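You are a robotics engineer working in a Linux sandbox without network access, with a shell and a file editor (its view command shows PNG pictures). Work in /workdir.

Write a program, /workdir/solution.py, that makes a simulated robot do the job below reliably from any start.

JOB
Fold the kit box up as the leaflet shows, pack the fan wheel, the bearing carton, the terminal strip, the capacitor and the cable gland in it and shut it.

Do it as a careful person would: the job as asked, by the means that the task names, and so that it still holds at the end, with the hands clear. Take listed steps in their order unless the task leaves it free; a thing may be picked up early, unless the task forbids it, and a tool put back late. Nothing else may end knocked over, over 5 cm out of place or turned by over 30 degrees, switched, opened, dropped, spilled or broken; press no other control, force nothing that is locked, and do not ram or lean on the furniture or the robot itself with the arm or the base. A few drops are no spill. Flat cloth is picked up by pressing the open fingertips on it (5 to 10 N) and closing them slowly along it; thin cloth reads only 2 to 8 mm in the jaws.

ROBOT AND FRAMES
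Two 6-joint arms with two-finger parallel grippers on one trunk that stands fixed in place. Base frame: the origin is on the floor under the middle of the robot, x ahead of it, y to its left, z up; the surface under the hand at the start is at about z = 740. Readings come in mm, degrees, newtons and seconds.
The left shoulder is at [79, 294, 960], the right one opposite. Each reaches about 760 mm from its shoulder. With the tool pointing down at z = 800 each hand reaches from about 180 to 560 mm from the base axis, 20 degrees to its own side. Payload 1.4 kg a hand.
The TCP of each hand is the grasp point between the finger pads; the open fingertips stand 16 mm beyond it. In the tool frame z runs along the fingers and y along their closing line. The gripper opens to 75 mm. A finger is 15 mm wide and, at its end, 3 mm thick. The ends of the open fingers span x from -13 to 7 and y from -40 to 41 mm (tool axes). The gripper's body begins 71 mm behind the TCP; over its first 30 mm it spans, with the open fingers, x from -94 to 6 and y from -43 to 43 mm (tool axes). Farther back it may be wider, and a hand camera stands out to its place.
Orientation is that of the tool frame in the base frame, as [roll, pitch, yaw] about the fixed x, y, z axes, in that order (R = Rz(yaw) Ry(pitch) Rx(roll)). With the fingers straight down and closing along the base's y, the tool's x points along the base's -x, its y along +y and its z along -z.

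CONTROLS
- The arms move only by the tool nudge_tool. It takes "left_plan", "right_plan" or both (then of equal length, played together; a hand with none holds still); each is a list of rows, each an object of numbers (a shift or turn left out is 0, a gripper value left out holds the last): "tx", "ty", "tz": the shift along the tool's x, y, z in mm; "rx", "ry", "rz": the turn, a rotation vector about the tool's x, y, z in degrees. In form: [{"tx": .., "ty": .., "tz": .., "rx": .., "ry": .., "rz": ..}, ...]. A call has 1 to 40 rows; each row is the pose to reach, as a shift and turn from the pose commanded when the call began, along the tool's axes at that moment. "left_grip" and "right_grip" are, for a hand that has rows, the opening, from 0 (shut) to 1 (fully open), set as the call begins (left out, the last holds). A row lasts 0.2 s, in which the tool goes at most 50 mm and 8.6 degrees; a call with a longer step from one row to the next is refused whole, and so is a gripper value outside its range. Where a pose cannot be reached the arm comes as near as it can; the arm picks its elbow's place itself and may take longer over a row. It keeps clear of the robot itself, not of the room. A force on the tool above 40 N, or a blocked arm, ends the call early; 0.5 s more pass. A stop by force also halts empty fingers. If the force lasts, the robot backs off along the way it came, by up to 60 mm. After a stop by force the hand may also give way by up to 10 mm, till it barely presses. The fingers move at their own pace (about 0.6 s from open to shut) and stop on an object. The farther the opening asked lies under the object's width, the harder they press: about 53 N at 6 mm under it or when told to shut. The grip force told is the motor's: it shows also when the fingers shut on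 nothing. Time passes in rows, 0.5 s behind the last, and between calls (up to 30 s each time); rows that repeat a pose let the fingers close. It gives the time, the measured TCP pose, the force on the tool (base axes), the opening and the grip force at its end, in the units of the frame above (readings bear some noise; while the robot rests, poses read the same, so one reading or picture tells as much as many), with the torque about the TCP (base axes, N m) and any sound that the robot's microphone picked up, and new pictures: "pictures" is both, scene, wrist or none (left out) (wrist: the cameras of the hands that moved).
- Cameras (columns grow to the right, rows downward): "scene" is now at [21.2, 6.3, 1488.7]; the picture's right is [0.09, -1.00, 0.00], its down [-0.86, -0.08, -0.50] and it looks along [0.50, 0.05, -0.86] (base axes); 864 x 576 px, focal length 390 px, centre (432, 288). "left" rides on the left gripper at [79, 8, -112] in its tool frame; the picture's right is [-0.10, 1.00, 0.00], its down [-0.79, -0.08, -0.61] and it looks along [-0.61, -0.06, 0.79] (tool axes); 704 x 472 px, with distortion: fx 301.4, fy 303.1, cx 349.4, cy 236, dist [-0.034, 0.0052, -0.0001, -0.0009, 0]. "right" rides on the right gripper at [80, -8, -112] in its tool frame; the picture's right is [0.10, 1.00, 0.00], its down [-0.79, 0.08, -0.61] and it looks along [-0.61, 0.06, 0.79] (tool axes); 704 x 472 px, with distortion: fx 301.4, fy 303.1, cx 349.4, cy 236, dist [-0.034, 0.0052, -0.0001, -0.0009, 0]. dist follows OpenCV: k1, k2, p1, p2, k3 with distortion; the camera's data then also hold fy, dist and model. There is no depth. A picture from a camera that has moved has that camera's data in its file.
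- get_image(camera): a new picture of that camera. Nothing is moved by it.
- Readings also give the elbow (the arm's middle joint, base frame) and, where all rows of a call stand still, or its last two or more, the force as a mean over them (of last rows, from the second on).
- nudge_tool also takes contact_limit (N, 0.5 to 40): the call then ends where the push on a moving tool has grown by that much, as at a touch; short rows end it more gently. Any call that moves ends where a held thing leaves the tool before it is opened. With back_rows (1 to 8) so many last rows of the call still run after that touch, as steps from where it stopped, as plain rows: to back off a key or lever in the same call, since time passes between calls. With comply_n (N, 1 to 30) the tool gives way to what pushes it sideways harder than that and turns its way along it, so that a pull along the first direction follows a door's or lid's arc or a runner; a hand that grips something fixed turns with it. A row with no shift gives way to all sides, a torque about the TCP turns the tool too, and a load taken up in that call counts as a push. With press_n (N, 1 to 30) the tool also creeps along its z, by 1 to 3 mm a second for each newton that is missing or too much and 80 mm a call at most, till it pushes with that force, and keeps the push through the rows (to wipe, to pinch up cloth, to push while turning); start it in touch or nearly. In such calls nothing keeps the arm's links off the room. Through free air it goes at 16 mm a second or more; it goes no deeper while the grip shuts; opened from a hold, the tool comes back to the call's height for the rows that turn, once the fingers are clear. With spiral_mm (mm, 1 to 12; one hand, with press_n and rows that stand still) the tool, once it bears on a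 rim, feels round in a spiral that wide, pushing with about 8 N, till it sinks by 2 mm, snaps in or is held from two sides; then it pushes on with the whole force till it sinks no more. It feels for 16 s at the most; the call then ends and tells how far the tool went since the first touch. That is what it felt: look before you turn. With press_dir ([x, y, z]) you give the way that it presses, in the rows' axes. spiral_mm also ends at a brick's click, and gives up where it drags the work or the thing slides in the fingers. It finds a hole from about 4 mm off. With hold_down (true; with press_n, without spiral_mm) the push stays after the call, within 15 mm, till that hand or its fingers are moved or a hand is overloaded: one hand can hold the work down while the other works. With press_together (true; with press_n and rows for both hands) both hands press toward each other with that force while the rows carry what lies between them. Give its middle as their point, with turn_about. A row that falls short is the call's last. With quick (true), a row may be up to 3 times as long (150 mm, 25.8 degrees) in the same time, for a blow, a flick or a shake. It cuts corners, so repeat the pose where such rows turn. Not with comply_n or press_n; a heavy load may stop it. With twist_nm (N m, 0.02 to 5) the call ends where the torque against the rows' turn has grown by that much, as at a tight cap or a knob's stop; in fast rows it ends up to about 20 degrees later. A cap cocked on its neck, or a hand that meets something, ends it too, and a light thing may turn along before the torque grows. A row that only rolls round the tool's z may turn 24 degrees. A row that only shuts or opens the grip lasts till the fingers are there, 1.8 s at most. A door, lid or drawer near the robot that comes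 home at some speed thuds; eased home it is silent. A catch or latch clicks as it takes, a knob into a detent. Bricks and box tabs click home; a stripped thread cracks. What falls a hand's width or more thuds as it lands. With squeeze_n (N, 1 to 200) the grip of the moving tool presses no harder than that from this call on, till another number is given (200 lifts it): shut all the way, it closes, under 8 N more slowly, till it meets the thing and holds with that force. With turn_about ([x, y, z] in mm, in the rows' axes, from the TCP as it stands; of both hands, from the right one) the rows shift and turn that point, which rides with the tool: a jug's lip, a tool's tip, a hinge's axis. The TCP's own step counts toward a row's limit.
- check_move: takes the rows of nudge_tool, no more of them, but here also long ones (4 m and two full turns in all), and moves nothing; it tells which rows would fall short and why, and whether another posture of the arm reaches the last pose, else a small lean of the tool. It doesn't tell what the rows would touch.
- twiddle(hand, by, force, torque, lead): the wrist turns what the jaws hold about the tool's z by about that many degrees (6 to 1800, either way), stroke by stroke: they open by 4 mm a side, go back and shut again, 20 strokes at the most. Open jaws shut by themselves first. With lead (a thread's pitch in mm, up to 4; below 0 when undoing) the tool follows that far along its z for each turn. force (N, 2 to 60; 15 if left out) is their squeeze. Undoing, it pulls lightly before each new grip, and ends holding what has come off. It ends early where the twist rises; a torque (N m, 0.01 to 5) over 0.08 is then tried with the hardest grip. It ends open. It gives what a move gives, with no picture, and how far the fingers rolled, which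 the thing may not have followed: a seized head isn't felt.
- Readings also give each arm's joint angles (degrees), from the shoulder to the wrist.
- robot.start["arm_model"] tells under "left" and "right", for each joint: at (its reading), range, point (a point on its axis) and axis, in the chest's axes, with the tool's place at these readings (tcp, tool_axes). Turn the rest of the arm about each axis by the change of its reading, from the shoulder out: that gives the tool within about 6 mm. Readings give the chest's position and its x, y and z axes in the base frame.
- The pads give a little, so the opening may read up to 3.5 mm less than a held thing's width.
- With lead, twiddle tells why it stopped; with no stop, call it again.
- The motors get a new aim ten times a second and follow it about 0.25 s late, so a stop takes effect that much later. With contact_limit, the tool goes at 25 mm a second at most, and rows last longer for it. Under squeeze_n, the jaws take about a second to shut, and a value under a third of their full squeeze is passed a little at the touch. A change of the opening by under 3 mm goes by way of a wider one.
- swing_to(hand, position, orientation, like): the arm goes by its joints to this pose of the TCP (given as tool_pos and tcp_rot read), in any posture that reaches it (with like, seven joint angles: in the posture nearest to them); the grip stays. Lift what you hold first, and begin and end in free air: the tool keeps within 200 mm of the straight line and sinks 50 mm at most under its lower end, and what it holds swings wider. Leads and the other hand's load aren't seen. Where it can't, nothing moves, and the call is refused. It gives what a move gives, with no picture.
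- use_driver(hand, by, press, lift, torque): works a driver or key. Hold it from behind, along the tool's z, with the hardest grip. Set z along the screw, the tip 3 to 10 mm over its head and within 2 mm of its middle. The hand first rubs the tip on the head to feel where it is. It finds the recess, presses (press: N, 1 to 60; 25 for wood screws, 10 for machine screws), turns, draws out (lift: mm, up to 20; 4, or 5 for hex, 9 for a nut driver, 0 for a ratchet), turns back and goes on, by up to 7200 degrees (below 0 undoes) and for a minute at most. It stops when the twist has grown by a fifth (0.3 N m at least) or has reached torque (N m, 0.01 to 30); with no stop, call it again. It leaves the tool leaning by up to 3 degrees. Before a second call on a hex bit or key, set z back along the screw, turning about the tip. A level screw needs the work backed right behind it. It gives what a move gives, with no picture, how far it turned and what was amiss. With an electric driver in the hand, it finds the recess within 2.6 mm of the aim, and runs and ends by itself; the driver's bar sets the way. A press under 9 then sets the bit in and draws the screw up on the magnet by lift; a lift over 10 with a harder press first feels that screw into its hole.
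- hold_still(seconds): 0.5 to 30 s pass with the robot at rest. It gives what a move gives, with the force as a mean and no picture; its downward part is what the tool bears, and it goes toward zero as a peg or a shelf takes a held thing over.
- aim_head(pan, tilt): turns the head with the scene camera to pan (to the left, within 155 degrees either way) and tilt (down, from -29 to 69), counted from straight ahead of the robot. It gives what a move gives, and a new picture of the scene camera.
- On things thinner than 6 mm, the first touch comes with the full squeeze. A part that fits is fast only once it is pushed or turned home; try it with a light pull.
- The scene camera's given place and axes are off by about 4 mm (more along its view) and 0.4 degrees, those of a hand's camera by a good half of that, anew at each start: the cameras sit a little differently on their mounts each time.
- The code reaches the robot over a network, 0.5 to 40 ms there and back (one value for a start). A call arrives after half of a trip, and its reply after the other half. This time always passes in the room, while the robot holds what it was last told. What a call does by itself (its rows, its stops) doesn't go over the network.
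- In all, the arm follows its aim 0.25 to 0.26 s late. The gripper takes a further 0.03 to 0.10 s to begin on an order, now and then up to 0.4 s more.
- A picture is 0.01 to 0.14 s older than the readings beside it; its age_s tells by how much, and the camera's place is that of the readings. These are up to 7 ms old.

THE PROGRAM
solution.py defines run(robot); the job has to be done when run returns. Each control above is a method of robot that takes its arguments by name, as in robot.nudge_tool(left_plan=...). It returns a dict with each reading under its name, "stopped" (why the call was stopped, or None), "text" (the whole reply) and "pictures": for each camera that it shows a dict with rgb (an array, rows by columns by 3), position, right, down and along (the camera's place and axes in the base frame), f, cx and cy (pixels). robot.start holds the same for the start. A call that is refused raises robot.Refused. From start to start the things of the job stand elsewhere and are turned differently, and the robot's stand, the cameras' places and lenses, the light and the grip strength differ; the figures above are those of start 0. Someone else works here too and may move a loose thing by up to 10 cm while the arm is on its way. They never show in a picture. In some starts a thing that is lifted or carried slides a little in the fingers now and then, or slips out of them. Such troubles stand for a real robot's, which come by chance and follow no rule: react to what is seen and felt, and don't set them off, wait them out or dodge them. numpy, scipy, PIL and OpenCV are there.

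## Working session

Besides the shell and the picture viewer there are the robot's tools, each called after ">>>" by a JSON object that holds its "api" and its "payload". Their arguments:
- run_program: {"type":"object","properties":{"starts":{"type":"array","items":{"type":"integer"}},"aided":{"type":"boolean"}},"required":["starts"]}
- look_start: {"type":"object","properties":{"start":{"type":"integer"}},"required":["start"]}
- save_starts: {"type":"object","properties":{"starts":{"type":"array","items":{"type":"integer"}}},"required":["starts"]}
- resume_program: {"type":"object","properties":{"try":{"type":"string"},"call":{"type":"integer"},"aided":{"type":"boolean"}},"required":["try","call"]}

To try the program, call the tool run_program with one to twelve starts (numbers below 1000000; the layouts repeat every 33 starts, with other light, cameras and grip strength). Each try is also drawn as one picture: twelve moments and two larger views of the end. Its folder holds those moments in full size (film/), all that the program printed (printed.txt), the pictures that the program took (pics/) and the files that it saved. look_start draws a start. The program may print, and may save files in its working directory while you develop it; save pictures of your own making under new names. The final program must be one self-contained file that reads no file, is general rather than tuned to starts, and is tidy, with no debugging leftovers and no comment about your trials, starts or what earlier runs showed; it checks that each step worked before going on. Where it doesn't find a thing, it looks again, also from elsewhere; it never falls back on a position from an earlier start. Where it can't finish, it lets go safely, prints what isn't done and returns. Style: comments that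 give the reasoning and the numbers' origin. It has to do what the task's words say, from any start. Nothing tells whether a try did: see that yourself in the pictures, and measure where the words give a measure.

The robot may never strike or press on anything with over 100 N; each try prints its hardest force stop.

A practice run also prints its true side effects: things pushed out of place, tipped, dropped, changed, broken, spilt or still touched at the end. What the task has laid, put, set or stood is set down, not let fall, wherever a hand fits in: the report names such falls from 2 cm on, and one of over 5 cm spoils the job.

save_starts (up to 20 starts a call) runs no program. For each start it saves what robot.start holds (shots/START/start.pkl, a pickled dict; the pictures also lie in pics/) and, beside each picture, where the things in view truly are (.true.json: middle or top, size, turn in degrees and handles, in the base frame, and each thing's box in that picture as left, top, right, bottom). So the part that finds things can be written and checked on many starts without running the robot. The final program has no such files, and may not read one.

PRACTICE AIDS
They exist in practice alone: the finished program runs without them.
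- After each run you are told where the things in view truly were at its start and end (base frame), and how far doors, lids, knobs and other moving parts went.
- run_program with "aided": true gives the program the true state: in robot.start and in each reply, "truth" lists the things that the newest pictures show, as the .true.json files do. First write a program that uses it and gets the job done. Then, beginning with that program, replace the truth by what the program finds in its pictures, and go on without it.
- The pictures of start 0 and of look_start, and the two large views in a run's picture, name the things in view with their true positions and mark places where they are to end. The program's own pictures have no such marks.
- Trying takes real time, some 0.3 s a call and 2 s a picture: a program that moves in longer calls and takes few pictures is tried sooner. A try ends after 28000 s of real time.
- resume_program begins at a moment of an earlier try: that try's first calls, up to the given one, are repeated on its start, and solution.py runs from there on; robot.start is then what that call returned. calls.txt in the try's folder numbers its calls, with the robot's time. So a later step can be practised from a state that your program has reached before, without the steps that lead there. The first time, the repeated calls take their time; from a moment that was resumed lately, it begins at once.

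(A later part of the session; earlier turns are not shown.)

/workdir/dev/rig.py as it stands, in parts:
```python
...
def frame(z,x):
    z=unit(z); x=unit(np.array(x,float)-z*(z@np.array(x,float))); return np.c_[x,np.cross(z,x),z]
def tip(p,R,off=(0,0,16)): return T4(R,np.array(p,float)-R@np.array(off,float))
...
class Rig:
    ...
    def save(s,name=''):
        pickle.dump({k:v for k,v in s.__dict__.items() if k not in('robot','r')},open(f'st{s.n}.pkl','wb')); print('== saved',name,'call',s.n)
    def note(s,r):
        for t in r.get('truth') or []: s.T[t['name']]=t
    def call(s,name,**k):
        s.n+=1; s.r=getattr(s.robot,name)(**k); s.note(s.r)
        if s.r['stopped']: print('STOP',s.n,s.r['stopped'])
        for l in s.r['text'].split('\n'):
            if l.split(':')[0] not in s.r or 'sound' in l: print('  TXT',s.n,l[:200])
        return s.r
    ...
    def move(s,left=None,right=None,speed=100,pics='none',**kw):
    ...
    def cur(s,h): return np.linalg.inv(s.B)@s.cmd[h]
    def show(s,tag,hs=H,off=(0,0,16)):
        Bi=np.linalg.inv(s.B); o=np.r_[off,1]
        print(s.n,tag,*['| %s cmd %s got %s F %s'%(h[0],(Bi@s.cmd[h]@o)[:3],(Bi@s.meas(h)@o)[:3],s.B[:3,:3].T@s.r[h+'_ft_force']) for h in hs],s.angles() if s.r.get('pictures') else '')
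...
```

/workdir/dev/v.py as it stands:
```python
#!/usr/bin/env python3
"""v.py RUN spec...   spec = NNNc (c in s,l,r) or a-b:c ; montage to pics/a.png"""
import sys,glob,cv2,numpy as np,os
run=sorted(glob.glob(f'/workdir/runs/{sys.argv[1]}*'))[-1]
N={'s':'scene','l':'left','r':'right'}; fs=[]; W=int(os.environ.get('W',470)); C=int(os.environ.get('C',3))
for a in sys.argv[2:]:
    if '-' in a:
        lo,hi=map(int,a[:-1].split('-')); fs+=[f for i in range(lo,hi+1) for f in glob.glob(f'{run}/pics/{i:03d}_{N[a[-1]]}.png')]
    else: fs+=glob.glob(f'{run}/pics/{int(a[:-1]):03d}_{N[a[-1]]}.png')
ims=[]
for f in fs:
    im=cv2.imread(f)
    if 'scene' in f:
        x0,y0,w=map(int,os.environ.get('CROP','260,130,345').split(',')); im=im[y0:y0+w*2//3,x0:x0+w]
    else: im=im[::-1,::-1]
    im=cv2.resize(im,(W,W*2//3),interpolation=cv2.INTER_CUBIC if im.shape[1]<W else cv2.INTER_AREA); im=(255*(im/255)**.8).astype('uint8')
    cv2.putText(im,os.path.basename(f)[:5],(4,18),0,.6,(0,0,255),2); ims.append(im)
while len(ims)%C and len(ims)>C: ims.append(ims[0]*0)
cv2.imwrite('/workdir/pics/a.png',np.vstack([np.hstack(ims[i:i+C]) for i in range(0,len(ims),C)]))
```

View /workdir/pics/a.png

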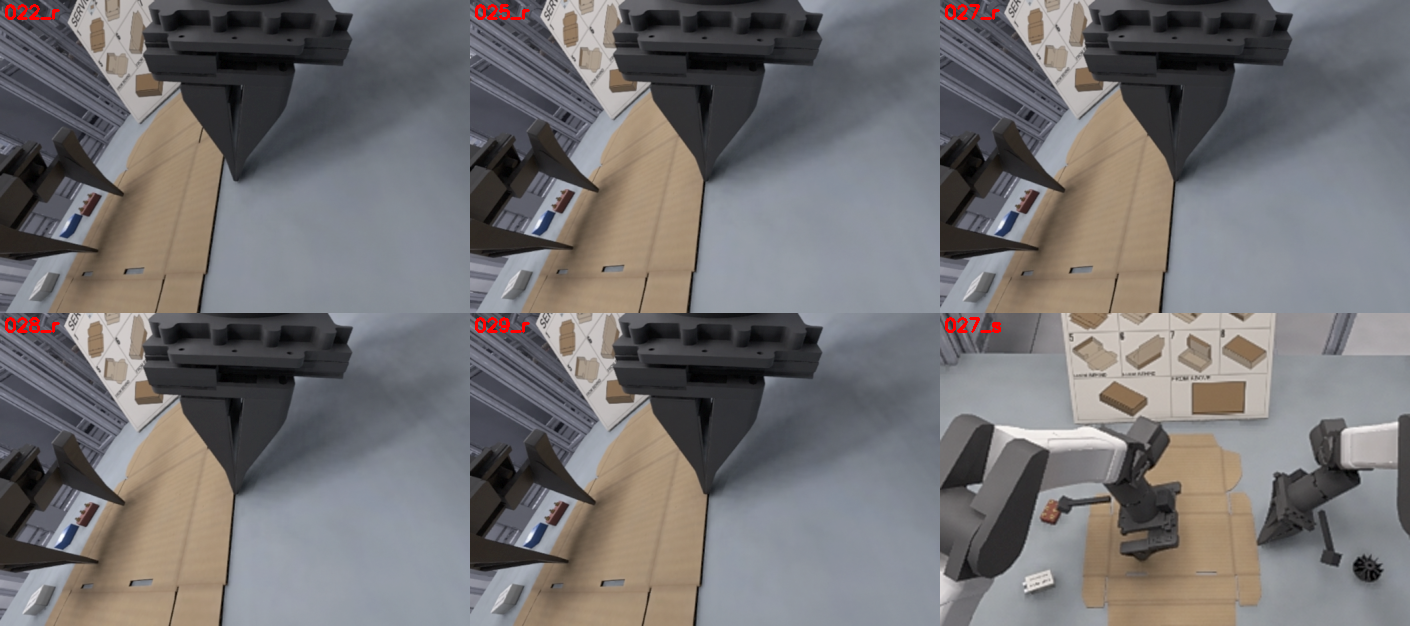

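```bash
cd /workdir && ls runs/008_start3/pics/*right.png | xargs -n1 basename | tr '\n' ' '; tail -20 runs/008_start3/calls.txt | tr '\n' ';'; for i in 022 025 028 029; do cut -c1-40 runs/008_start3/pics/${i}_right.json; echo; done
```

```text
000_right.png 022_right.png 023_right.png 024_right.png 025_right.png 026_right.png 027_right.png 028_right.png 029_right.png 030_right.png 031_right.png 032_right.png 033_right.png 034_right.png 035_right.png 036_right.png 17 16.0 s nudge_tool;18 16.7 s nudge_tool;19 17.4 s nudge_tool;20 18.2 s nudge_tool;21 18.9 s nudge_tool;22 19.7 s nudge_tool;23 20.4 s nudge_tool;24 21.2 s nudge_tool;25 21.9 s nudge_tool;26 22.7 s nudge_tool;27 23.4 s nudge_tool;28 24.2 s nudge_tool;29 24.9 s nudge_tool;30 25.6 s nudge_tool;31 26.4 s nudge_tool;32 27.1 s nudge_tool;33 27.9 s nudge_tool;34 29.2 s nudge_tool;35 39.8 s hold_still;36 39.8 s get_image;{"position": [386.3, -252.9, 833.5], "ri

{"position": [385.9, -237.3, 833.7], "ri

{"position": [385.3, -233.8, 836.6], "ri

{"position": [385.6, -230.9, 839.5], "ri
```

```bash
cd /workdir && python3 - <<'E'
import re
s=open('dev/rig.py').read()
s=s.replace("""        s.n+=1; s.r=getattr(s.robot,name)(**k); s.note(s.r)
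""","""        s.n+=1; r=getattr(s.robot,name)(**k); s.r={**s.r,'truth':None,'pictures':{},**r}; s.note(s.r)
        for c,p in s.r['pictures'].items(): pickle.dump(p,open(f'p{s.n:03d}_{c}.pkl','wb'))
""").replace("if s.r['stopped']:","if r.get('stopped'):").replace("for l in s.r['text'].split","for l in r['text'].split")
open('dev/rig.py','w').write(s)
s=open('dev/v.py').read()
s=s.replace("{run}/pics/{i:03d}_{N[a[-1]]}.png","{run}/p{i:03d}_{N[a[-1]]}.pkl").replace("{run}/pics/{int(a[:-1]):03d}_{N[a[-1]]}.png","{run}/p{int(a[:-1]):03d}_{N[a[-1]]}.pkl").replace("im=cv2.imread(f)","im=__import__('pickle').load(open(f,'rb'))['rgb'][:,:,::-1].copy()").replace("basename(f)[:5]","basename(f)[1:6]")
open('dev/v.py','w').write(s)
E
cat > solution.py <<'E'
import sys; sys.path.insert(0,'/workdir/dev')
from rig import *
def run(robot):
    g=Rig(robot,'/workdir/runs/008_start3/st19.pkl')
    g.move(left=tip([0,50,-25],g.cur('left')[:3,:3]))
    for th in (15,35,55):
        RR=frame([0,np.tan(np.radians(th)),-1],[-1,0,0]); o=(0,-37.5*np.sign(RR[1,1]),16)
        g.move(right=tip([0,-175,70],RR,o),right_grip=1)
        g.move(right=tip([0,-170,-4],RR,o)); g.show('down %d'%th,['right'],o)
        for v,z in ((-150,-3),(-135,-3),(-135,4),(-135,9),(-135,14),(-130,20)):
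            g.move(right=tip([0,v,z],RR,o),pics='both' if z>4 else 'none'); g.show('scoop',['right'],o)
        g.move(right=[tip([0,-165,20],RR,o)],pics='scene'); g.show('free',['right'],o)
E
```

```text
(no output)
```

>>> {"api": "resume_program", "payload": {"try": "008_start3", "call": 19, "aided": true}}

```text
start 3: the program ran to its end; ended at 43 s after 28 calls; force stops 1, the hardest at 40 N; side effects: none; picture: runs/009_start3/film.png
truly, at the start (base frame, mm): kit box middle [462.0, 6.0, 741.0], turned -89.0 degrees; fan wheel middle [411.0, -340.0, 749.0], turned -49.0 degrees; kit box inside top [463.0, 6.0, 743.0], turned -89.0 degrees; bearing carton middle [491.0, 304.0, 748.0], turned -169.0 degrees; terminal strip middle [527.0, 231.0, 751.0], turned -17.0 degrees; capacitor middle [379.0, 235.0, 749.0], turned 110.0 degrees; cable gland middle [660.0, -314.0, 751.0], turned -69.0 degrees; kit box right front ear middle [372.0, -129.0, 741.0], turned to -0.0 degrees (shut 90.0, open 0.0); kit box inner wall middle [321.0, 4.0, 741.0], turned to -0.0 degrees (shut 90.0, open 0.0); kit box wall top middle [347.0, 4.0, 741.0], turned to -0.0 degrees (shut 90.0, open 0.0); kit box front wall middle [372.0, 5.0, 741.0], turned to -0.0 degrees (shut 90.0, open 0.0); kit box right side middle [464.0, -128.0, 741.0], turned to 0.0 degrees (shut 90.0, open 0.0); kit box right back ear middle [553.0, -126.0, 741.0], turned to 0.0 degrees (shut 90.0, open 0.0); kit box left front ear middle [368.0, 139.0, 741.0], turned to -0.0 degrees (shut 90.0, open 0.0); kit box back wall middle [551.0, 8.0, 741.0], turned to -0.0 degrees (shut 90.0, open 0.0); kit box left side middle [459.0, 140.0, 741.0], turned to 0.0 degrees (shut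 90.0, open 0.0)
truly, at the end (base frame, mm): kit box middle [462.0, 6.0, 741.0], turned -89.0 degrees; fan wheel middle [411.0, -340.0, 749.0], turned -49.0 degrees; kit box inside top [464.0, 6.0, 743.0], turned -89.0 degrees; bearing carton middle [491.0, 304.0, 748.0], turned -169.0 degrees; terminal strip middle [527.0, 231.0, 751.0], turned -17.0 degrees; capacitor middle [379.0, 235.0, 749.0], turned 110.0 degrees; cable gland middle [660.0, -314.0, 751.0], turned -69.0 degrees; kit box right side middle [464.0, -128.0, 742.0], turned to 0.4 degrees (shut 90.0, open 0.0); kit box left side middle [459.0, 140.0, 742.0], turned to 0.0 degrees (shut 90.0, open 0.0); kit box back wall middle [551.0, 8.0, 742.0], turned to 0.0 degrees (shut 90.0, open 0.0); kit box front wall middle [373.0, 5.0, 742.0], turned to 0.0 degrees (shut 90.0, open 0.0); kit box right back ear middle [553.0, -126.0, 742.0], turned to 0.0 degrees (shut 90.0, open 0.0); kit box left back ear middle [548.0, 142.0, 742.0], turned to 0.0 degrees (shut 90.0, open 0.0); kit box left front ear middle [368.0, 139.0, 742.0], turned to 0.0 degrees (shut 90.0, open 0.0); kit box right front ear middle [373.0, -129.0, 742.0], turned to 0.0 degrees (shut 90.0, open 0.0); kit box wall top middle [347.0, 4.0, 742.0], turned to -0.0 degrees (shut 90.0, open 0.0)
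truly, parts that move: kit box right front ear turns from 90 (shut) to 0 (open) degrees: -0 at the start, -0 to -0 on the way, 0 at the end; kit box inner wall turns from 90 (shut) to 0 (open) degrees: -0 at the start, -0 to -0 on the way, 0 at the end; kit box wall top turns from 90 (shut) to 0 (open) degrees: -0 at the start, -0 to -0 on the way, -0 at the end; kit box front wall turns from 90 (shut) to 0 (open) degrees: -0 at the start, -0 to -0 on the way, 0 at the end; kit box right side turns from 90 (shut) to 0 (open) degrees: 0 at the start, 0 to 1.2 on the way, 0.4 at the end; kit box right back ear turns from 90 (shut) to 0 (open) degrees: 0 at the start, 0 to 0 on the way, 0 at the end; kit box left front ear turns from 90 (shut) to 0 (open) degrees: -0 at the start, -0 to -0 on the way, 0 at the end; kit box back wall turns from 90 (shut) to 0 (open) degrees: -0 at the start, -0 to -0 on the way, 0 at the end
22 down 15 | r cmd [   0. -170.   -4.] got [   2.6 -171.1    0.4] F [-1.1 -0.8  3.4] 
23 scoop | r cmd [   0. -150.   -3.] got [   1.8 -153.5    1.5] F [-1.4  0.8  0.6] 
24 scoop | r cmd [   0. -135.   -3.] got [   1.5 -151.7    0.4] F [-2.1 -4.2  2.5] 
25 scoop | r cmd [   0. -135.    4.] got [   1.9 -151.8    1.7] F [ 0.2 -4.1 -0.5] 
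26 scoop | r cmd [   0. -135.    9.] got [   1.4 -152.1    2.6] F [ 0.3 -2.4 -0.6] box(462,6,741)y1 t0 rs=1
27 scoop | r cmd [   0. -135.   14.] got [  -0.9 -141.     8.8] F [-1.8  0.9  0.3] box(462,6,741)y1 t0 rs=1
28 scoop | r cmd [   0. -130.   20.] got [  -0.7 -134.3   15.7] F [ 0.   0.4 -0.2] box(462,6,741)y1 t0 rs=1
29 free | r cmd [   0. -165.   20.] got [  -0.8 -164.2   17.4] F [ 2.1 -0.7 -0.8] box(462,6,741)y1 t0 rs=1
31 down 35 | r cmd [   0. -170.   -4.] got [   1.3 -172.1    0.5] F [ 0.8 -1.8  2.3] 
32 scoop | r cmd [   0. -150.   -3.] got [   1.  -152.8    0.8] F [-0.7 -1.5  2. ] 
33 scoop | r cmd [   0. -135.   -3.] got [   1.9 -151.6    0.6] F [-0.4 -4.1  3.5] 
34 scoop | r cmd [   0. -135.    4.] got [   2.2 -151.8    1.6] F [ 0.2 -3.4  0.4] 
35 scoop | r cmd [   0. -135.    9.] got [   0.1 -151.9    2.2] F [ 0.5 -3.5  0.7] box(462,6,741)y1 t0 rs=0
36 scoop | r cmd [   0. -135.   14.] got [  -2.1 -140.9    8.1] F [-0.1 -0.9 -0.5] box(462,6,741)y1 t0
37 scoop | r cmd [   0. -130.   20.] got [  -0.8 -134.5   13.2] F [-0.  -0.8 -0.9] box(462,6,741)y1 t0
38 free | r cmd [   0. -165.   20.] got [   0.2 -164.7   16.6] F [ 0.   0.1 -0.6] box(462,6,741)y1 t0
40 down 55 | r cmd [   0. -170.   -4.] got [   1.9 -172.7    0.7] F [-2.  -1.2  2.7] 
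41 scoop | r cmd [   0. -150.   -3.] got [   5.7 -160.9    1.6] F [ 1.5 -0.7  0. ] 
STOP 42 stopped in row 1 (right hand): the force on the tool passed its limit at 40 N (the readings are from after the stop); the commanded pose is now the measured one
42 scoop | r cmd [   0. -135.   -3.] got [   6.8 -155.7    1.3] F [ 0.1 -0.2 -0.3] 
43 scoop | r cmd [   0. -135.    4.] got [   5.9 -155.7    3.9] F [ 1.9 -0.5 -0.4] 
44 scoop | r cmd [   0. -135.    9.] got [   6.  -155.3   10.4] F [-0.1  0.8 -0.6] box(462,6,741)y1 t0
45 scoop | r cmd [   0. -135.   14.] got [   5.9 -155.3   15.2] F [ 1.  -0.  -0.4] box(462,6,741)y1 t0
46 scoop | r cmd [   0. -130.   20.] got [   6.8 -151.    21.3] F [ 1.8 -0.6  0.2] box(462,6,741)y1 t0
47 free | r cmd [   0. -165.   20.] got [   6.9 -186.8   26.6] F [-2.3  1.1  0.1] box(462,6,741)y1 t0
```

```bash
cd /workdir && cat > solution.py <<'E'
import sys; sys.path.insert(0,'/workdir/dev')
from rig import *
def run(robot):
    g=Rig(robot,'/workdir/runs/008_start3/st19.pkl')
    RL=g.cur('left')[:3,:3]
    g.move(left=[tip([0,50,30],RL),tip([0,145,30],RL),tip([0,145,-20],RL)])
    th=30
    RR=frame([0,np.tan(np.radians(th)),-1],[-1,0,0]); o=(0,-37.5*np.sign(RR[1,1]),16)
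    g.move(right=tip([0,-175,70],RR,o),right_grip=1)
    g.move(right=tip([0,-170,-4],RR,o)); g.show('down %d'%th,['right'],o)
    for v,z in ((-150,-3),(-138,-3),(-138,4),(-138,9),(-138,14),(-138,18),(-140,8),(-135,3)):
        g.move(right=tip([0,v,z],RR,o),pics='both' if z>4 else 'none'); g.show('scoop',['right'],o)
    g.move(left=[tip([0,145,40],RL),tip([0,30,40],RL),tip([0,30,-25],RL)],pics='both'); g.show('held',off=o)
    g.save()
    for v,z in ((-135,15),(-130,25),(-120,30),(-110,35),(-100,35)):
        g.move(right=tip([0,v,z],RR,o),pics='both'); g.show('fold',['right'],o)
    g.move(right=[tip([0,-165,35],RR,o)],pics='both'); g.show('free',['right'],o)
E
```

```text
(no output)
```

>>> {"api": "resume_program", "payload": {"try": "008_start3", "call": 19, "aided": true}}

```text
start 3: the program ran to its end; ended at 38 s after 18 calls; force stops 0; side effects: kit box is still touched; picture: runs/010_start3/film.png
truly, at the start (base frame, mm): kit box middle [462.0, 6.0, 741.0], turned -89.0 degrees; fan wheel middle [411.0, -340.0, 749.0], turned -49.0 degrees; kit box inside top [463.0, 6.0, 743.0], turned -89.0 degrees; bearing carton middle [491.0, 304.0, 748.0], turned -169.0 degrees; terminal strip middle [527.0, 231.0, 751.0], turned -17.0 degrees; capacitor middle [379.0, 235.0, 749.0], turned 110.0 degrees; cable gland middle [660.0, -314.0, 751.0], turned -69.0 degrees; kit box right front ear middle [372.0, -129.0, 741.0], turned to -0.0 degrees (shut 90.0, open 0.0); kit box inner wall middle [321.0, 4.0, 741.0], turned to -0.0 degrees (shut 90.0, open 0.0); kit box wall top middle [347.0, 4.0, 741.0], turned to -0.0 degrees (shut 90.0, open 0.0); kit box front wall middle [372.0, 5.0, 741.0], turned to -0.0 degrees (shut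 90.0, open 0.0); kit box right side middle [464.0, -128.0, 741.0], turned to 0.0 degrees (shut 90.0, open 0.0); kit box right back ear middle [553.0, -126.0, 741.0], turned to 0.0 degrees (shut 90.0, open 0.0); kit box left front ear middle [368.0, 139.0, 741.0], turned to -0.0 degrees (shut 90.0, open 0.0); kit box back wall middle [551.0, 8.0, 741.0], turned to -0.0 degrees (shut 90.0, open 0.0); kit box left side middle [459.0, 140.0, 741.0], turned to 0.0 degrees (shut 90.0, open 0.0)
truly, at the end (base frame, mm): kit box middle [462.0, 6.0, 741.0], turned -89.0 degrees; fan wheel middle [411.0, -340.0, 749.0], turned -49.0 degrees; kit box inside top [464.0, 6.0, 743.0], turned -89.0 degrees; bearing carton middle [491.0, 304.0, 748.0], turned -169.0 degrees; terminal strip middle [527.0, 231.0, 751.0], turned -17.0 degrees; capacitor middle [379.0, 235.0, 749.0], turned 110.0 degrees; cable gland middle [660.0, -314.0, 751.0], turned -69.0 degrees; kit box right side middle [464.0, -128.0, 742.0], turned to 0.1 degrees (shut 90.0, open 0.0); kit box back wall middle [551.0, 8.0, 741.0], turned to 0.0 degrees (shut 90.0, open 0.0); kit box left side middle [459.0, 140.0, 742.0], turned to 0.4 degrees (shut 90.0, open 0.0); kit box front wall middle [373.0, 5.0, 742.0], turned to 0.1 degrees (shut 90.0, open 0.0); kit box right back ear middle [553.0, -126.0, 742.0], turned to 0.0 degrees (shut 90.0, open 0.0); kit box right front ear middle [373.0, -129.0, 742.0], turned to 0.0 degrees (shut 90.0, open 0.0); kit box wall top middle [347.0, 4.0, 742.0], turned to -0.0 degrees (shut 90.0, open 0.0); kit box left back ear middle [548.0, 142.0, 742.0], turned to 0.1 degrees (shut 90.0, open 0.0); kit box left front ear middle [368.0, 139.0, 742.0], turned to 0.4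 degrees (shut 90.0, open 0.0)
truly, parts that move: kit box right front ear turns from 90 (shut) to 0 (open) degrees: -0 at the start, -0 to -0 on the way, 0 at the end; kit box inner wall turns from 90 (shut) to 0 (open) degrees: -0 at the start, -0 to -0 on the way, -0 at the end; kit box wall top turns from 90 (shut) to 0 (open) degrees: -0 at the start, -0 to -0 on the way, -0 at the end; kit box front wall turns from 90 (shut) to 0 (open) degrees: -0 at the start, -0 to 0.1 on the way, 0.1 at the end; kit box right side turns from 90 (shut) to 0 (open) degrees: 0 at the start, 0 to 0.1 on the way, 0.1 at the end; kit box right back ear turns from 90 (shut) to 0 (open) degrees: 0 at the start, 0 to 0 on the way, 0 at the end; kit box left front ear turns from 90 (shut) to 0 (open) degrees: -0 at the start, -0 to 0.4 on the way, 0.4 at the end; kit box back wall turns from 90 (shut) to 0 (open) degrees: -0 at the start, -0.1 to -0 on the way, 0 at the end
22 down 30 | r cmd [   0. -170.   -4.] got [   2.8 -171.     0.5] F [-2.6 -1.6  2.9] 
23 scoop | r cmd [   0. -150.   -3.] got [   2.9 -153.4    0.8] F [-1.9 -0.6  0.6] 
24 scoop | r cmd [   0. -138.   -3.] got [   3.4 -152.1    0.6] F [-2.1 -3.7  1.7] 
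25 scoop | r cmd [   0. -138.    4.] got [   2.1 -152.2    1.8] F [-0.  -1.9 -0.6] 
26 scoop | r cmd [   0. -138.    9.] got [  -0.4 -152.3    2.2] F [ 1.1 -2.2 -0.9] box(462,6,742)y1 t0
27 scoop | r cmd [   0. -138.   14.] got [  -0.4 -144.7    9. ] F [ 0.3  0.4 -0.6] box(462,6,742)y1 t0
28 scoop | r cmd [   0. -138.   18.] got [  -0.3 -143.6   12.5] F [ 2.6  0.8 -1.5] box(462,6,742)y1 t0
29 scoop | r cmd [   0. -140.    8.] got [   1.9 -142.5    9.9] F [-0.  -0.6  0.3] box(462,6,742)y1 t0
30 scoop | r cmd [   0. -135.    3.] got [   1.7 -138.8    5.2] F [ 1.3 -0.1 -1.2] 
31 held | l cmd [-37.5  30.  -25. ] got [-35.1  29.2   4.5] F [-2.7  3.  11.3] | r cmd [   0. -135.    3.] got [   1.5 -138.9    4.8] F [-0.7  0.   0.5] box(462,6,741)y1 t0
== saved  call 31
32 fold | r cmd [   0. -135.   15.] got [  -2.7 -139.3    8.1] F [ 0.4 -0.7  0.6] box(462,6,741)y1 t0
33 fold | r cmd [   0. -130.   25.] got [  -0.7 -133.6   20.1] F [-0.1  0.   0.2] box(462,6,741)y1 t0
34 fold | r cmd [   0. -120.   30.] got [  -0.8 -123.4   25.3] F [-0.2 -0.2 -0.9] box(462,6,741)y1 t0
35 fold | r cmd [   0. -110.   35.] got [  -0.9 -112.8   30.1] F [ 0.1  0.6 -0.2] box(462,6,741)y1 t0
36 fold | r cmd [   0. -100.   35.] got [  -0.8 -102.6   33.2] F [-0.5 -0.3 -0.1] box(462,6,741)y1 t0
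37 free | r cmd [   0. -165.   35.] got [  -0.1 -165.3   31.9] F [-0.9  0.   0.4] box(462,6,741)y1 t0
```

```bash
cd /workdir && python3 -c "
import cv2,pickle,numpy as np
o=[]
for f in ['010_start3/p026','010_start3/p027','010_start3/p031','009_start3/p026','009_start3/p035','009_start3/p044']:
    im=pickle.load(open(f'runs/{f}_right.pkl','rb'))['rgb'][::-1,::-1,::-1][215:315,370:510]
    o.append((255*(cv2.resize(im,None,fx=3.4,fy=3.4,interpolation=cv2.INTER_CUBIC)/255)**.7).astype('uint8'))
cv2.imwrite('pics/a.png',np.vstack([np.hstack(o[:3]),np.hstack(o[3:])]))
"
```

```text
Traceback (most recent call last):
  File "<string>", line 5, in <module>
    im=pickle.load(open(f'runs/{f}_right.pkl','rb'))['rgb'][::-1,::-1,::-1][215:315,370:510]
                   ~~~~^^^^^^^^^^^^^^^^^^^^^^^^^^^^
FileNotFoundError: [Errno 2] No such file or directory: 'runs/010_start3/p031_right.pkl'
```

View /workdir/pics/a.png

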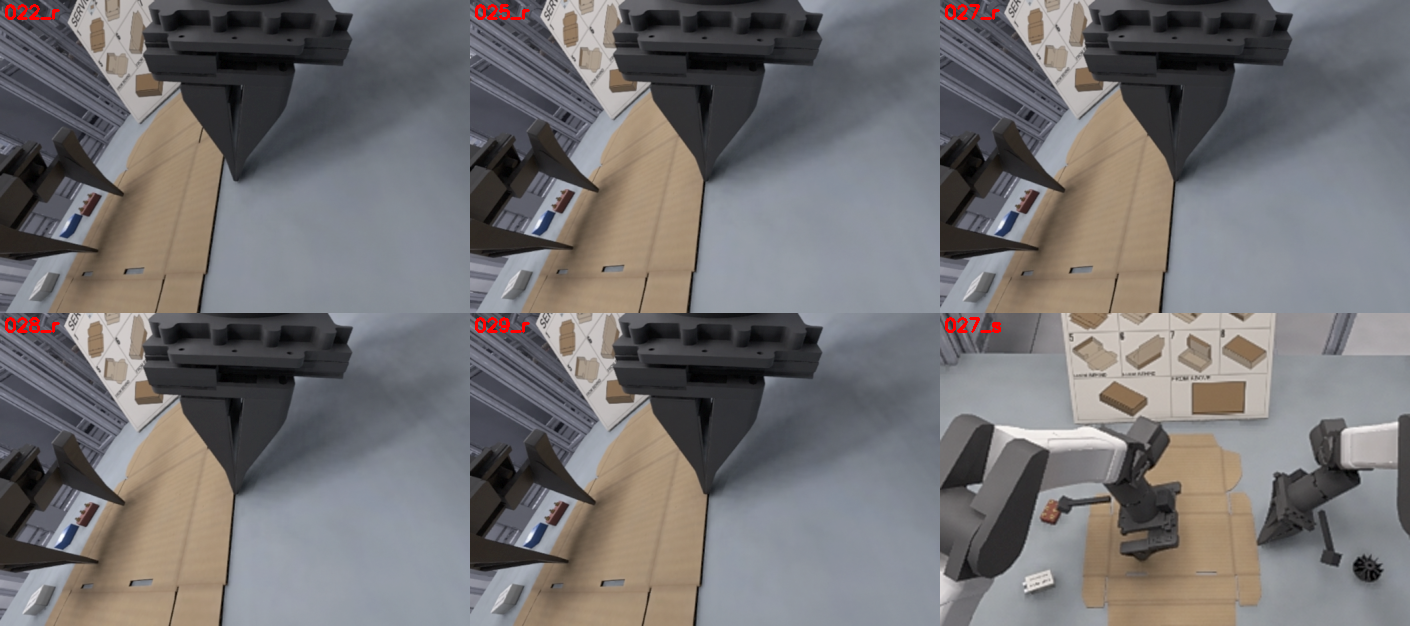

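```bash
cd /workdir && python3 -c "
import cv2,pickle,numpy as np
o=[]
for f in ['010_start3/p026','010_start3/p027','009_start3/p026']:
    im=pickle.load(open(f'runs/{f}_right.pkl','rb'))['rgb'][::-1,::-1,::-1][215:315,370:510]
    o.append((255*(cv2.resize(im,None,fx=3.4,fy=3.4,interpolation=cv2.INTER_CUBIC)/255)**.7).astype('uint8'))
cv2.imwrite('pics/b.png',np.hstack(o))
"
```

```text
(no output)
```

View /workdir/pics/b.png

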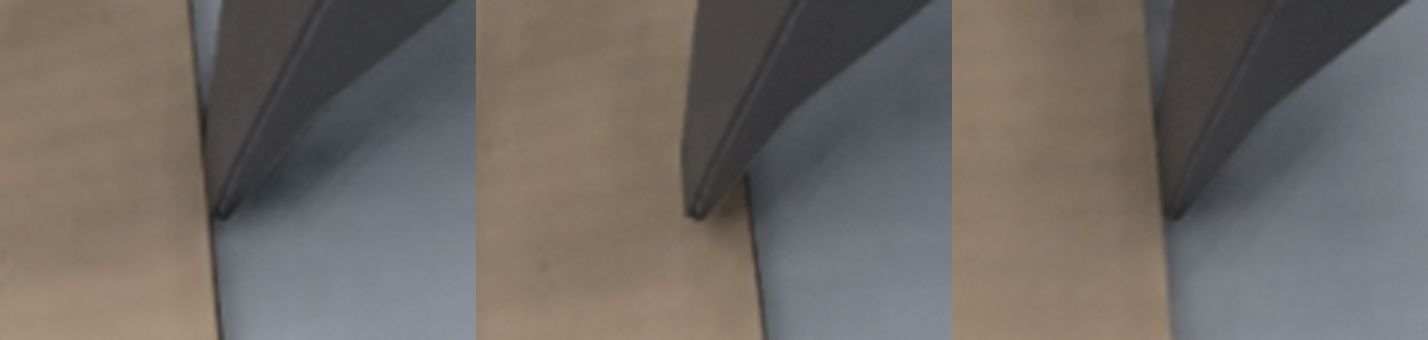

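```bash
cd /workdir && cat > solution.py <<'E'
import sys; sys.path.insert(0,'/workdir/dev')
from rig import *
def run(robot):
    g=Rig(robot,'/workdir/runs/008_start3/st19.pkl')
    RL=g.cur('left')[:3,:3]
    g.move(left=[tip([0,50,30],RL),tip([0,70,30],RL),tip([0,70,-35],RL)])
    for th,pre in ((20,15),(40,15),(5,15),(20,40),(40,40),(5,40)):
        RR=frame([0,np.tan(np.radians(th)),-1],[-1,0,0]); o=(0,-37.5*np.sign(RR[1,1]),16)
        g.move(right=[tip([0,-175,40],RR,o),tip([0,-165,-4],RR,o)],right_grip=1 if th>10 else 1)
        g.move(right=[tip([0,-150,-3],RR,o),tip([0,-152+pre,-4],RR,o)]); g.show('pre %d %d'%(th,pre),['right'],o)
        g.move(right=tip([0,-152+pre,22],RR,o),pics='scene',speed=200); g.show('up',['right'],o)
        if g.T['kit box right side']['now']>5: break
        g.move(right=[tip([0,-175,30],RR,o)])
    g.save()
E
```

```text
(no output)
```

>>> {"api": "resume_program", "payload": {"try": "008_start3", "call": 19, "aided": true}}

```text
start 3: the program ran to its end; ended at 48 s after 25 calls; force stops 0; side effects: kit box is still touched; picture: runs/011_start3/film.png
truly, at the start (base frame, mm): kit box middle [462.0, 6.0, 741.0], turned -89.0 degrees; fan wheel middle [411.0, -340.0, 749.0], turned -49.0 degrees; kit box inside top [463.0, 6.0, 743.0], turned -89.0 degrees; bearing carton middle [491.0, 304.0, 748.0], turned -169.0 degrees; terminal strip middle [527.0, 231.0, 751.0], turned -17.0 degrees; capacitor middle [379.0, 235.0, 749.0], turned 110.0 degrees; cable gland middle [660.0, -314.0, 751.0], turned -69.0 degrees; kit box right front ear middle [372.0, -129.0, 741.0], turned to -0.0 degrees (shut 90.0, open 0.0); kit box inner wall middle [321.0, 4.0, 741.0], turned to -0.0 degrees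 (shut 90.0, open 0.0); kit box wall top middle [347.0, 4.0, 741.0], turned to -0.0 degrees (shut 90.0, open 0.0); kit box front wall middle [372.0, 5.0, 741.0], turned to -0.0 degrees (shut 90.0, open 0.0); kit box right side middle [464.0, -128.0, 741.0], turned to 0.0 degrees (shut 90.0, open 0.0); kit box right back ear middle [553.0, -126.0, 741.0], turned to 0.0 degrees (shut 90.0, open 0.0); kit box left front ear middle [368.0, 139.0, 741.0], turned to -0.0 degrees (shut 90.0, open 0.0); kit box back wall middle [551.0, 8.0, 741.0], turned to -0.0 degrees (shut 90.0, open 0.0); kit box left side middle [459.0, 140.0, 741.0], turned to 0.0 degrees (shut 90.0, open 0.0)
truly, at the end (base frame, mm): kit box middle [465.0, 10.0, 741.0], turned -87.0 degrees; fan wheel middle [411.0, -340.0, 749.0], turned -49.0 degrees; kit box inside top [467.0, 10.0, 743.0], turned -87.0 degrees; bearing carton middle [491.0, 304.0, 748.0], turned -169.0 degrees; terminal strip middle [527.0, 231.0, 751.0], turned -17.0 degrees; capacitor middle [379.0, 235.0, 749.0], turned 110.0 degrees; cable gland middle [660.0, -314.0, 751.0], turned -69.0 degrees; kit box right side middle [472.0, -124.0, 741.0], turned to -0.0 degrees (shut 90.0, open 0.0); kit box left side middle [458.0, 144.0, 741.0], turned to 0.1 degrees (shut 90.0, open 0.0); kit box right front ear middle [381.0, -129.0, 742.0], turned to 0.0 degrees (shut 90.0, open 0.0); kit box left back ear middle [547.0, 148.0, 742.0], turned to 0.0 degrees (shut 90.0, open 0.0); kit box right back ear middle [561.0, -120.0, 742.0], turned to 0.1 degrees (shut 90.0, open 0.0); kit box back wall middle [555.0, 14.0, 742.0], turned to 0.0 degrees (shut 90.0, open 0.0); kit box left front ear middle [367.0, 139.0, 742.0], turned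 to 0.0 degrees (shut 90.0, open 0.0); kit box front wall middle [376.0, 5.0, 742.0], turned to 0.0 degrees (shut 90.0, open 0.0); kit box wall top middle [350.0, 4.0, 742.0], turned to -0.0 degrees (shut 90.0, open 0.0)
truly, parts that move: kit box right front ear turns from 90 (shut) to 0 (open) degrees: -0 at the start, -0 to -0 on the way, 0 at the end; kit box inner wall turns from 90 (shut) to 0 (open) degrees: -0 at the start, -0 to -0 on the way, -0 at the end; kit box wall top turns from 90 (shut) to 0 (open) degrees: -0 at the start, -0 to -0 on the way, -0 at the end; kit box front wall turns from 90 (shut) to 0 (open) degrees: -0 at the start, -0 to -0 on the way, 0 at the end; kit box right side turns from 90 (shut) to 0 (open) degrees: 0 at the start, 0 to 3.8 on the way, -0 at the end; kit box right back ear turns from 90 (shut) to 0 (open) degrees: 0 at the start, 0 to 0.1 on the way, 0.1 at the end; kit box left front ear turns from 90 (shut) to 0 (open) degrees: -0 at the start, -0 to -0 on the way, 0 at the end; kit box back wall turns from 90 (shut) to 0 (open) degrees: -0 at the start, -0 to -0 on the way, 0 at the end
22 pre 20 15 | r cmd [   0. -137.   -4.] got [   1.  -152.2    0.5] F [-1.4 -3.   2.9] 
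23 up | r cmd [   0. -137.   22.] got [  -2.2 -144.6   14.6] F [-1.   0.9 -0.1] box(462,6,741)y1 t0 rs=1
26 pre 40 15 | r cmd [   0. -137.   -4.] got [   4.4 -151.5    0.9] F [ 0.5 -4.1  3.6] 
27 up | r cmd [   0. -137.   22.] got [  -2.  -142.    15.5] F [-1.1  0.2  0.5] box(462,6,741)y1 t0 rs=1
30 pre 5 15 | r cmd [   0. -137.   -4.] got [  -0.4 -151.8    0.2] F [-2.4 -4.   0.5] 
31 up | r cmd [   0. -137.   22.] got [  -4.1 -144.    14.9] F [ 0.6  0.7 -0.3] box(462,6,741)y1 t0 rs=0
34 pre 20 40 | r cmd [   0. -112.   -4.] got [   1.8 -150.3    0.6] F [-0.7 -7.2  3.8] 
35 up | r cmd [   0. -112.   22.] got [  -5.8 -121.4   14.1] F [-1.3  0.7  0. ] box(462,6,741)y1 t0 rs=0
38 pre 40 40 | r cmd [   0. -112.   -4.] got [   9.5 -146.8    0.7] F [ 1.7 -9.5  7.6] 
39 up | r cmd [   0. -112.   22.] got [  -1.5 -118.8   12.2] F [-0.1  0.7 -0.2] box(465,10,741)y3 t0
42 pre 5 40 | r cmd [   0. -112.   -4.] got [  -1.  -147.4    3.4] F [-3.5 -7.5  1.8] 
43 up | r cmd [   0. -112.   22.] got [  -4.5 -130.4   11.5] F [ 0.   0.3 -0.8] box(465,10,741)y3 t0
== saved  call 44
```

```bash
cd /workdir && cat > solution.py <<'E'
import sys; sys.path.insert(0,'/workdir/dev')
from rig import *
def run(robot):
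    g=Rig(robot,'/workdir/runs/008_start3/st19.pkl')
    RL=g.cur('left')[:3,:3]
    g.move(left=[tip([0,50,30],RL),tip([0,150,30],RL),tip([0,150,-35],RL)])
    for th,pre in ((20,15),(40,15),(0,20),(-15,20),(20,28),(40,28)):
        RR=frame([0,np.tan(np.radians(th)),-1],[-1,0,0]); o=(0,-37.5*np.sign(RR[1,1]),16)
        if th<=0: o=(0,40*np.sign(RR[1,1]),16)
        g.move(right=[tip([0,-175,40],RR,o),tip([0,-165,-4],RR,o)],right_grip=1)
        g.move(right=[tip([0,-150,-3],RR,o),tip([0,-152+pre,-4],RR,o)]); g.show('pre %d %d'%(th,pre),['right'],o)
        g.move(right=tip([0,-152+pre,12],RR,o),pics='both',speed=200); g.show('up',['right'],o)
        g.move(right=tip([0,-152+pre,25],RR,o),pics='both',speed=200); g.show('up',['right'],o)
        if g.T['kit box']['tilt']>=1: break
        g.move(right=[tip([0,-175,30],RR,o)])
    g.save()
E
```

```text
(no output)
```

>>> {"api": "resume_program", "payload": {"try": "008_start3", "call": 19, "aided": true}}

```text
start 3: the program ran to its end; ended at 36 s after 15 calls; force stops 0; side effects: kit box left side is still touched; kit box right side is still touched; picture: runs/012_start3/film.png
truly, at the start (base frame, mm): kit box middle [462.0, 6.0, 741.0], turned -89.0 degrees; fan wheel middle [411.0, -340.0, 749.0], turned -49.0 degrees; kit box inside top [463.0, 6.0, 743.0], turned -89.0 degrees; bearing carton middle [491.0, 304.0, 748.0], turned -169.0 degrees; terminal strip middle [527.0, 231.0, 751.0], turned -17.0 degrees; capacitor middle [379.0, 235.0, 749.0], turned 110.0 degrees; cable gland middle [660.0, -314.0, 751.0], turned -69.0 degrees; kit box right front ear middle [372.0, -129.0, 741.0], turned to -0.0 degrees (shut 90.0, open 0.0); kit box inner wall middle [321.0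, 4.0, 741.0], turned to -0.0 degrees (shut 90.0, open 0.0); kit box wall top middle [347.0, 4.0, 741.0], turned to -0.0 degrees (shut 90.0, open 0.0); kit box front wall middle [372.0, 5.0, 741.0], turned to -0.0 degrees (shut 90.0, open 0.0); kit box right side middle [464.0, -128.0, 741.0], turned to 0.0 degrees (shut 90.0, open 0.0); kit box right back ear middle [553.0, -126.0, 741.0], turned to 0.0 degrees (shut 90.0, open 0.0); kit box left front ear middle [368.0, 139.0, 741.0], turned to -0.0 degrees (shut 90.0, open 0.0); kit box back wall middle [551.0, 8.0, 741.0], turned to -0.0 degrees (shut 90.0, open 0.0); kit box left side middle [459.0, 140.0, 741.0], turned to 0.0 degrees (shut 90.0, open 0.0)
truly, at the end (base frame, mm): kit box middle [462.0, 6.0, 750.0], turned -89.0 degrees; fan wheel middle [411.0, -340.0, 749.0], turned -49.0 degrees; kit box inside top [464.0, 7.0, 751.0], turned -89.0 degrees; bearing carton middle [491.0, 304.0, 748.0], turned -169.0 degrees; terminal strip middle [527.0, 231.0, 751.0], turned -17.0 degrees; capacitor middle [379.0, 235.0, 749.0], turned 110.0 degrees; cable gland middle [660.0, -314.0, 751.0], turned -69.0 degrees; kit box left side middle [459.0, 140.0, 742.0], turned to 0.5 degrees (shut 90.0, open 0.0); kit box right side middle [465.0, -127.0, 757.0], turned to 0.1 degrees (shut 90.0, open 0.0); kit box left back ear middle [548.0, 142.0, 743.0], turned to 0.1 degrees (shut 90.0, open 0.0); kit box left front ear middle [368.0, 139.0, 743.0], turned to 0.7 degrees (shut 90.0, open 0.0); kit box right back ear middle [553.0, -126.0, 757.0], turned to -0.0 degrees (shut 90.0, open 0.0); kit box right front ear middle [373.0, -129.0, 757.0], turned to 0.1 degrees (shut 90.0, open 0.0); kit box left lid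 wing middle [636.0, 133.0, 743.0], turned to 0.0 degrees (shut 90.0, open 0.0); kit box back wall middle [551.0, 8.0, 750.0], turned to -0.2 degrees (shut 90.0, open 0.0); kit box front wall middle [373.0, 5.0, 750.0], turned to 0.1 degrees (shut 90.0, open 0.0)
truly, parts that move: kit box right front ear turns from 90 (shut) to 0 (open) degrees: -0 at the start, -0 to 0.1 on the way, 0.1 at the end; kit box inner wall turns from 90 (shut) to 0 (open) degrees: -0 at the start, -0 to -0 on the way, -0 at the end; kit box wall top turns from 90 (shut) to 0 (open) degrees: -0 at the start, -0 to -0 on the way, -0 at the end; kit box front wall turns from 90 (shut) to 0 (open) degrees: -0 at the start, -0 to 0.1 on the way, 0.1 at the end; kit box right side turns from 90 (shut) to 0 (open) degrees: 0 at the start, -0.1 to 0.1 on the way, 0.1 at the end; kit box right back ear turns from 90 (shut) to 0 (open) degrees: 0 at the start, 0 to 0 on the way, -0 at the end; kit box left front ear turns from 90 (shut) to 0 (open) degrees: -0 at the start, -0 to 0.7 on the way, 0.7 at the end; kit box back wall turns from 90 (shut) to 0 (open) degrees: -0 at the start, -0.2 to -0 on the way, -0.2 at the end
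22 pre 20 15 | r cmd [   0. -137.   -4.] got [   0.4 -151.9    0.8] F [-0.6 -3.7  2.3] 
23 up | r cmd [   0. -137.   12.] got [  -1.1 -151.     4.3] F [-0.  -2.  -0.1] box(462,6,742)y1 t0 lfe=0
24 up | r cmd [   0. -137.   25.] got [   0.4 -141.2   21.4] F [ 0.   0.1 -0.3] box(462,6,742)y1 t0 lfe=0
27 pre 40 15 | r cmd [   0. -137.   -4.] got [   3.7 -151.6    0.5] F [-1.8 -4.2  4.4] 
28 up | r cmd [   0. -137.   12.] got [   0.  -150.9    4. ] F [ 1.4 -2.6  1.2] box(462,6,742)y1 t0 lfe=0
29 up | r cmd [   0. -137.   25.] got [  -1.9 -141.7   20. ] F [-0.4 -0.8 -0.5] box(462,6,742)y1 t0 lfe=0
32 pre 0 20 | r cmd [  -0. -132.   -4.] got [   0.4 -152.7   -0.5] F [-1.7 -4.7  3.1] 
33 up | r cmd [  -0. -132.   12.] got [   0.  -153.3    2.8] F [ 0.6 -3.8 -0.9] box(462,6,743)y1 t0 lfe=0
34 up | r cmd [  -0. -132.   25.] got [   0.3 -152.7   17.8] F [ 0.6 -2.7 -0.6] box(462,6,750)y1 t3 lfe=0
== saved  call 34
```

```bash
cd /workdir && cat > solution.py <<'E'
import sys; sys.path.insert(0,'/workdir/dev')
from rig import *
def run(robot):
    g=Rig(robot,'/workdir/runs/008_start3/st19.pkl')
    RL=g.cur('left')[:3,:3]
    g.move(left=[tip([0,50,30],RL),tip([0,50,30],RL),tip([0,50,-45],RL)])
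    for th,pre in ((0,25),(8,35),(-8,35),(0,50)):
        RR=frame([0,np.tan(np.radians(th)),-1],[-1,0,0]); o=(0,3*np.sign(RR[1,1]),16)
        g.move(right=[tip([0,-175,40],RR,o),tip([0,-165,-4],RR,o)],right_grip=0)
        g.move(right=[tip([0,-150,-3],RR,o),tip([0,-152+pre,-4],RR,o)]); g.show('pre %d %d'%(th,pre),['right'],o)
        for z in (12,20,30):
            g.move(right=tip([0,-152+pre,z],RR,o),pics='scene',speed=200); g.show('up',['right'],o)
        if g.T['kit box right side']['now']>5: break
        g.move(right=[tip([0,-175,30],RR,o)])
    g.save()
E
```

```text
(no output)
```

>>> {"api": "resume_program", "payload": {"try": "008_start3", "call": 19, "aided": true}}

```text
start 3: the program ran to its end; ended at 44 s after 25 calls; force stops 1, the hardest at 40 N; side effects: kit box is still touched; picture: runs/013_start3/film.png
truly, at the start (base frame, mm): kit box middle [462.0, 6.0, 741.0], turned -89.0 degrees; fan wheel middle [411.0, -340.0, 749.0], turned -49.0 degrees; kit box inside top [463.0, 6.0, 743.0], turned -89.0 degrees; bearing carton middle [491.0, 304.0, 748.0], turned -169.0 degrees; terminal strip middle [527.0, 231.0, 751.0], turned -17.0 degrees; capacitor middle [379.0, 235.0, 749.0], turned 110.0 degrees; cable gland middle [660.0, -314.0, 751.0], turned -69.0 degrees; kit box right front ear middle [372.0, -129.0, 741.0], turned to -0.0 degrees (shut 90.0, open 0.0); kit box inner wall middle [321.0, 4.0, 741.0], turned to -0.0 degrees (shut 90.0, open 0.0); kit box wall top middle [347.0, 4.0, 741.0], turned to -0.0 degrees (shut 90.0, open 0.0); kit box front wall middle [372.0, 5.0, 741.0], turned to -0.0 degrees (shut 90.0, open 0.0); kit box right side middle [464.0, -128.0, 741.0], turned to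 0.0 degrees (shut 90.0, open 0.0); kit box right back ear middle [553.0, -126.0, 741.0], turned to 0.0 degrees (shut 90.0, open 0.0); kit box left front ear middle [368.0, 139.0, 741.0], turned to -0.0 degrees (shut 90.0, open 0.0); kit box back wall middle [551.0, 8.0, 741.0], turned to -0.0 degrees (shut 90.0, open 0.0); kit box left side middle [459.0, 140.0, 741.0], turned to 0.0 degrees (shut 90.0, open 0.0)
truly, at the end (base frame, mm): kit box middle [460.0, 37.0, 741.0], turned -88.0 degrees; fan wheel middle [411.0, -340.0, 749.0], turned -49.0 degrees; kit box inside top [462.0, 37.0, 743.0], turned -88.0 degrees; terminal strip middle [527.0, 231.0, 751.0], turned -17.0 degrees; capacitor middle [379.0, 235.0, 749.0], turned 110.0 degrees; cable gland middle [660.0, -314.0, 751.0], turned -69.0 degrees; kit box right side middle [464.0, -97.0, 742.0], turned to 1.3 degrees (shut 90.0, open 0.0); kit box back wall middle [549.0, 40.0, 741.0], turned to 0.0 degrees (shut 90.0, open 0.0); kit box front wall middle [371.0, 34.0, 742.0], turned to 0.0 degrees (shut 90.0, open 0.0); kit box left side middle [456.0, 171.0, 742.0], turned to 0.0 degrees (shut 90.0, open 0.0); kit box right front ear middle [372.0, -100.0, 742.0], turned to 0.0 degrees (shut 90.0, open 0.0); kit box wall top middle [345.0, 34.0, 742.0], turned to -0.0 degrees (shut 90.0, open 0.0); kit box right back ear middle [553.0, -94.0, 742.0], turned to 0.0 degrees (shut 90.0, open 0.0); kit box left back ear middle [545.0, 174.0, 742.0], turned to 0.0 degrees (shut 90.0, open 0.0); kit box left front ear middle [364.0, 168.0, 742.0], turned to 0.0 degrees (shut 90.0, open 0.0); kit box inner wall middle [320.0, 33.0, 742.0], turned to -0.0 degrees (shut 90.0, open 0.0)
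truly, parts that move: kit box right front ear turns from 90 (shut) to 0 (open) degrees: -0 at the start, -0 to -0 on the way, 0 at the end; kit box inner wall turns from 90 (shut) to 0 (open) degrees: -0 at the start, -0 to -0 on the way, -0 at the end; kit box wall top turns from 90 (shut) to 0 (open) degrees: -0 at the start, -0 to -0 on the way, -0 at the end; kit box front wall turns from 90 (shut) to 0 (open) degrees: -0 at the start, -0 to -0 on the way, 0 at the end; kit box right side turns from 90 (shut) to 0 (open) degrees: 0 at the start, 0 to 1.3 on the way, 1.3 at the end; kit box right back ear turns from 90 (shut) to 0 (open) degrees: 0 at the start, 0 to 0 on the way, 0 at the end; kit box left front ear turns from 90 (shut) to 0 (open) degrees: -0 at the start, -0 to -0 on the way, 0 at the end; kit box back wall turns from 90 (shut) to 0 (open) degrees: -0 at the start, -0 to -0 on the way, 0 at the end
STOP 20 stopped in row 8 (left hand): the force on the tool passed its limit at 40 N (the readings are from after the stop); the commanded pose is now the measured one
22 pre 0 25 | r cmd [   0. -127.   -4.] got [   0.5 -144.9    1.9] F [-0.7 -2.9  1.1] 
23 up | r cmd [   0. -127.   12.] got [  -1.8 -132.6    9.9] F [ 2.3  0.6 -1.5] box(461,13,741)y1 t0
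24 up | r cmd [   0. -127.   20.] got [  -0.9 -130.3   19.5] F [0.5 0.3 0.5] box(461,13,741)y1 t0
25 up | r cmd [   0. -127.   30.] got [  -0.2 -130.5   29.5] F [-1.5 -1.4  0.2] box(461,13,741)y1 t0
28 pre 8 35 | r cmd [   0. -117.   -4.] got [   1.7 -136.8    2.4] F [ 1.8 -3.7  1.9] 
29 up | r cmd [   0. -117.   12.] got [  -3.  -124.4    9.3] F [ 0.8 -0.1 -0.8] box(461,22,741)y2 t0 rs=1
30 up | r cmd [   0. -117.   20.] got [   0.2 -121.3   19.7] F [ 1.1 -0.1  0.1] box(461,22,741)y2 t0 rs=1
31 up | r cmd [   0. -117.   30.] got [  -1.7 -121.2   28.1] F [-0.9 -0.6 -0.8] box(461,22,741)y2 t0 rs=1
34 pre -8 35 | r cmd [   0. -117.   -4.] got [  -0.3 -131.9    2.8] F [ 0.2 -4.1 -0.4] 
35 up | r cmd [   0. -117.   12.] got [  -1.8 -121.8   11.5] F [-0.4  0.  -0.6] box(460,27,742)y2 t0 rs=0
36 up | r cmd [   0. -117.   20.] got [   0.  -120.9   20.2] F [ 0.1  0.1 -0.3] box(460,27,742)y2 t0 rs=0
37 up | r cmd [   0. -117.   30.] got [  -0.6 -121.1   28.8] F [ 0.4 -0.5 -0.3] box(460,27,742)y2 t0 rs=0
40 pre 0 50 | r cmd [   0. -102.   -4.] got [   1.  -122.5    1.8] F [-0.6 -3.2  1.1] 
41 up | r cmd [   0. -102.   12.] got [  -1.8 -108.4    9.2] F [-0.5  0.4 -0.5] box(460,37,741)y2 t0 rs=1
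42 up | r cmd [   0. -102.   20.] got [   0.4 -106.4   18.8] F [ 3.2  1.5 -1.1] box(460,37,741)y2 t0 rs=1
43 up | r cmd [   0. -102.   30.] got [   0.4 -105.4   28.5] F [-0.9 -0.6 -0.1] box(460,37,741)y2 t0 rs=1
== saved  call 44
```

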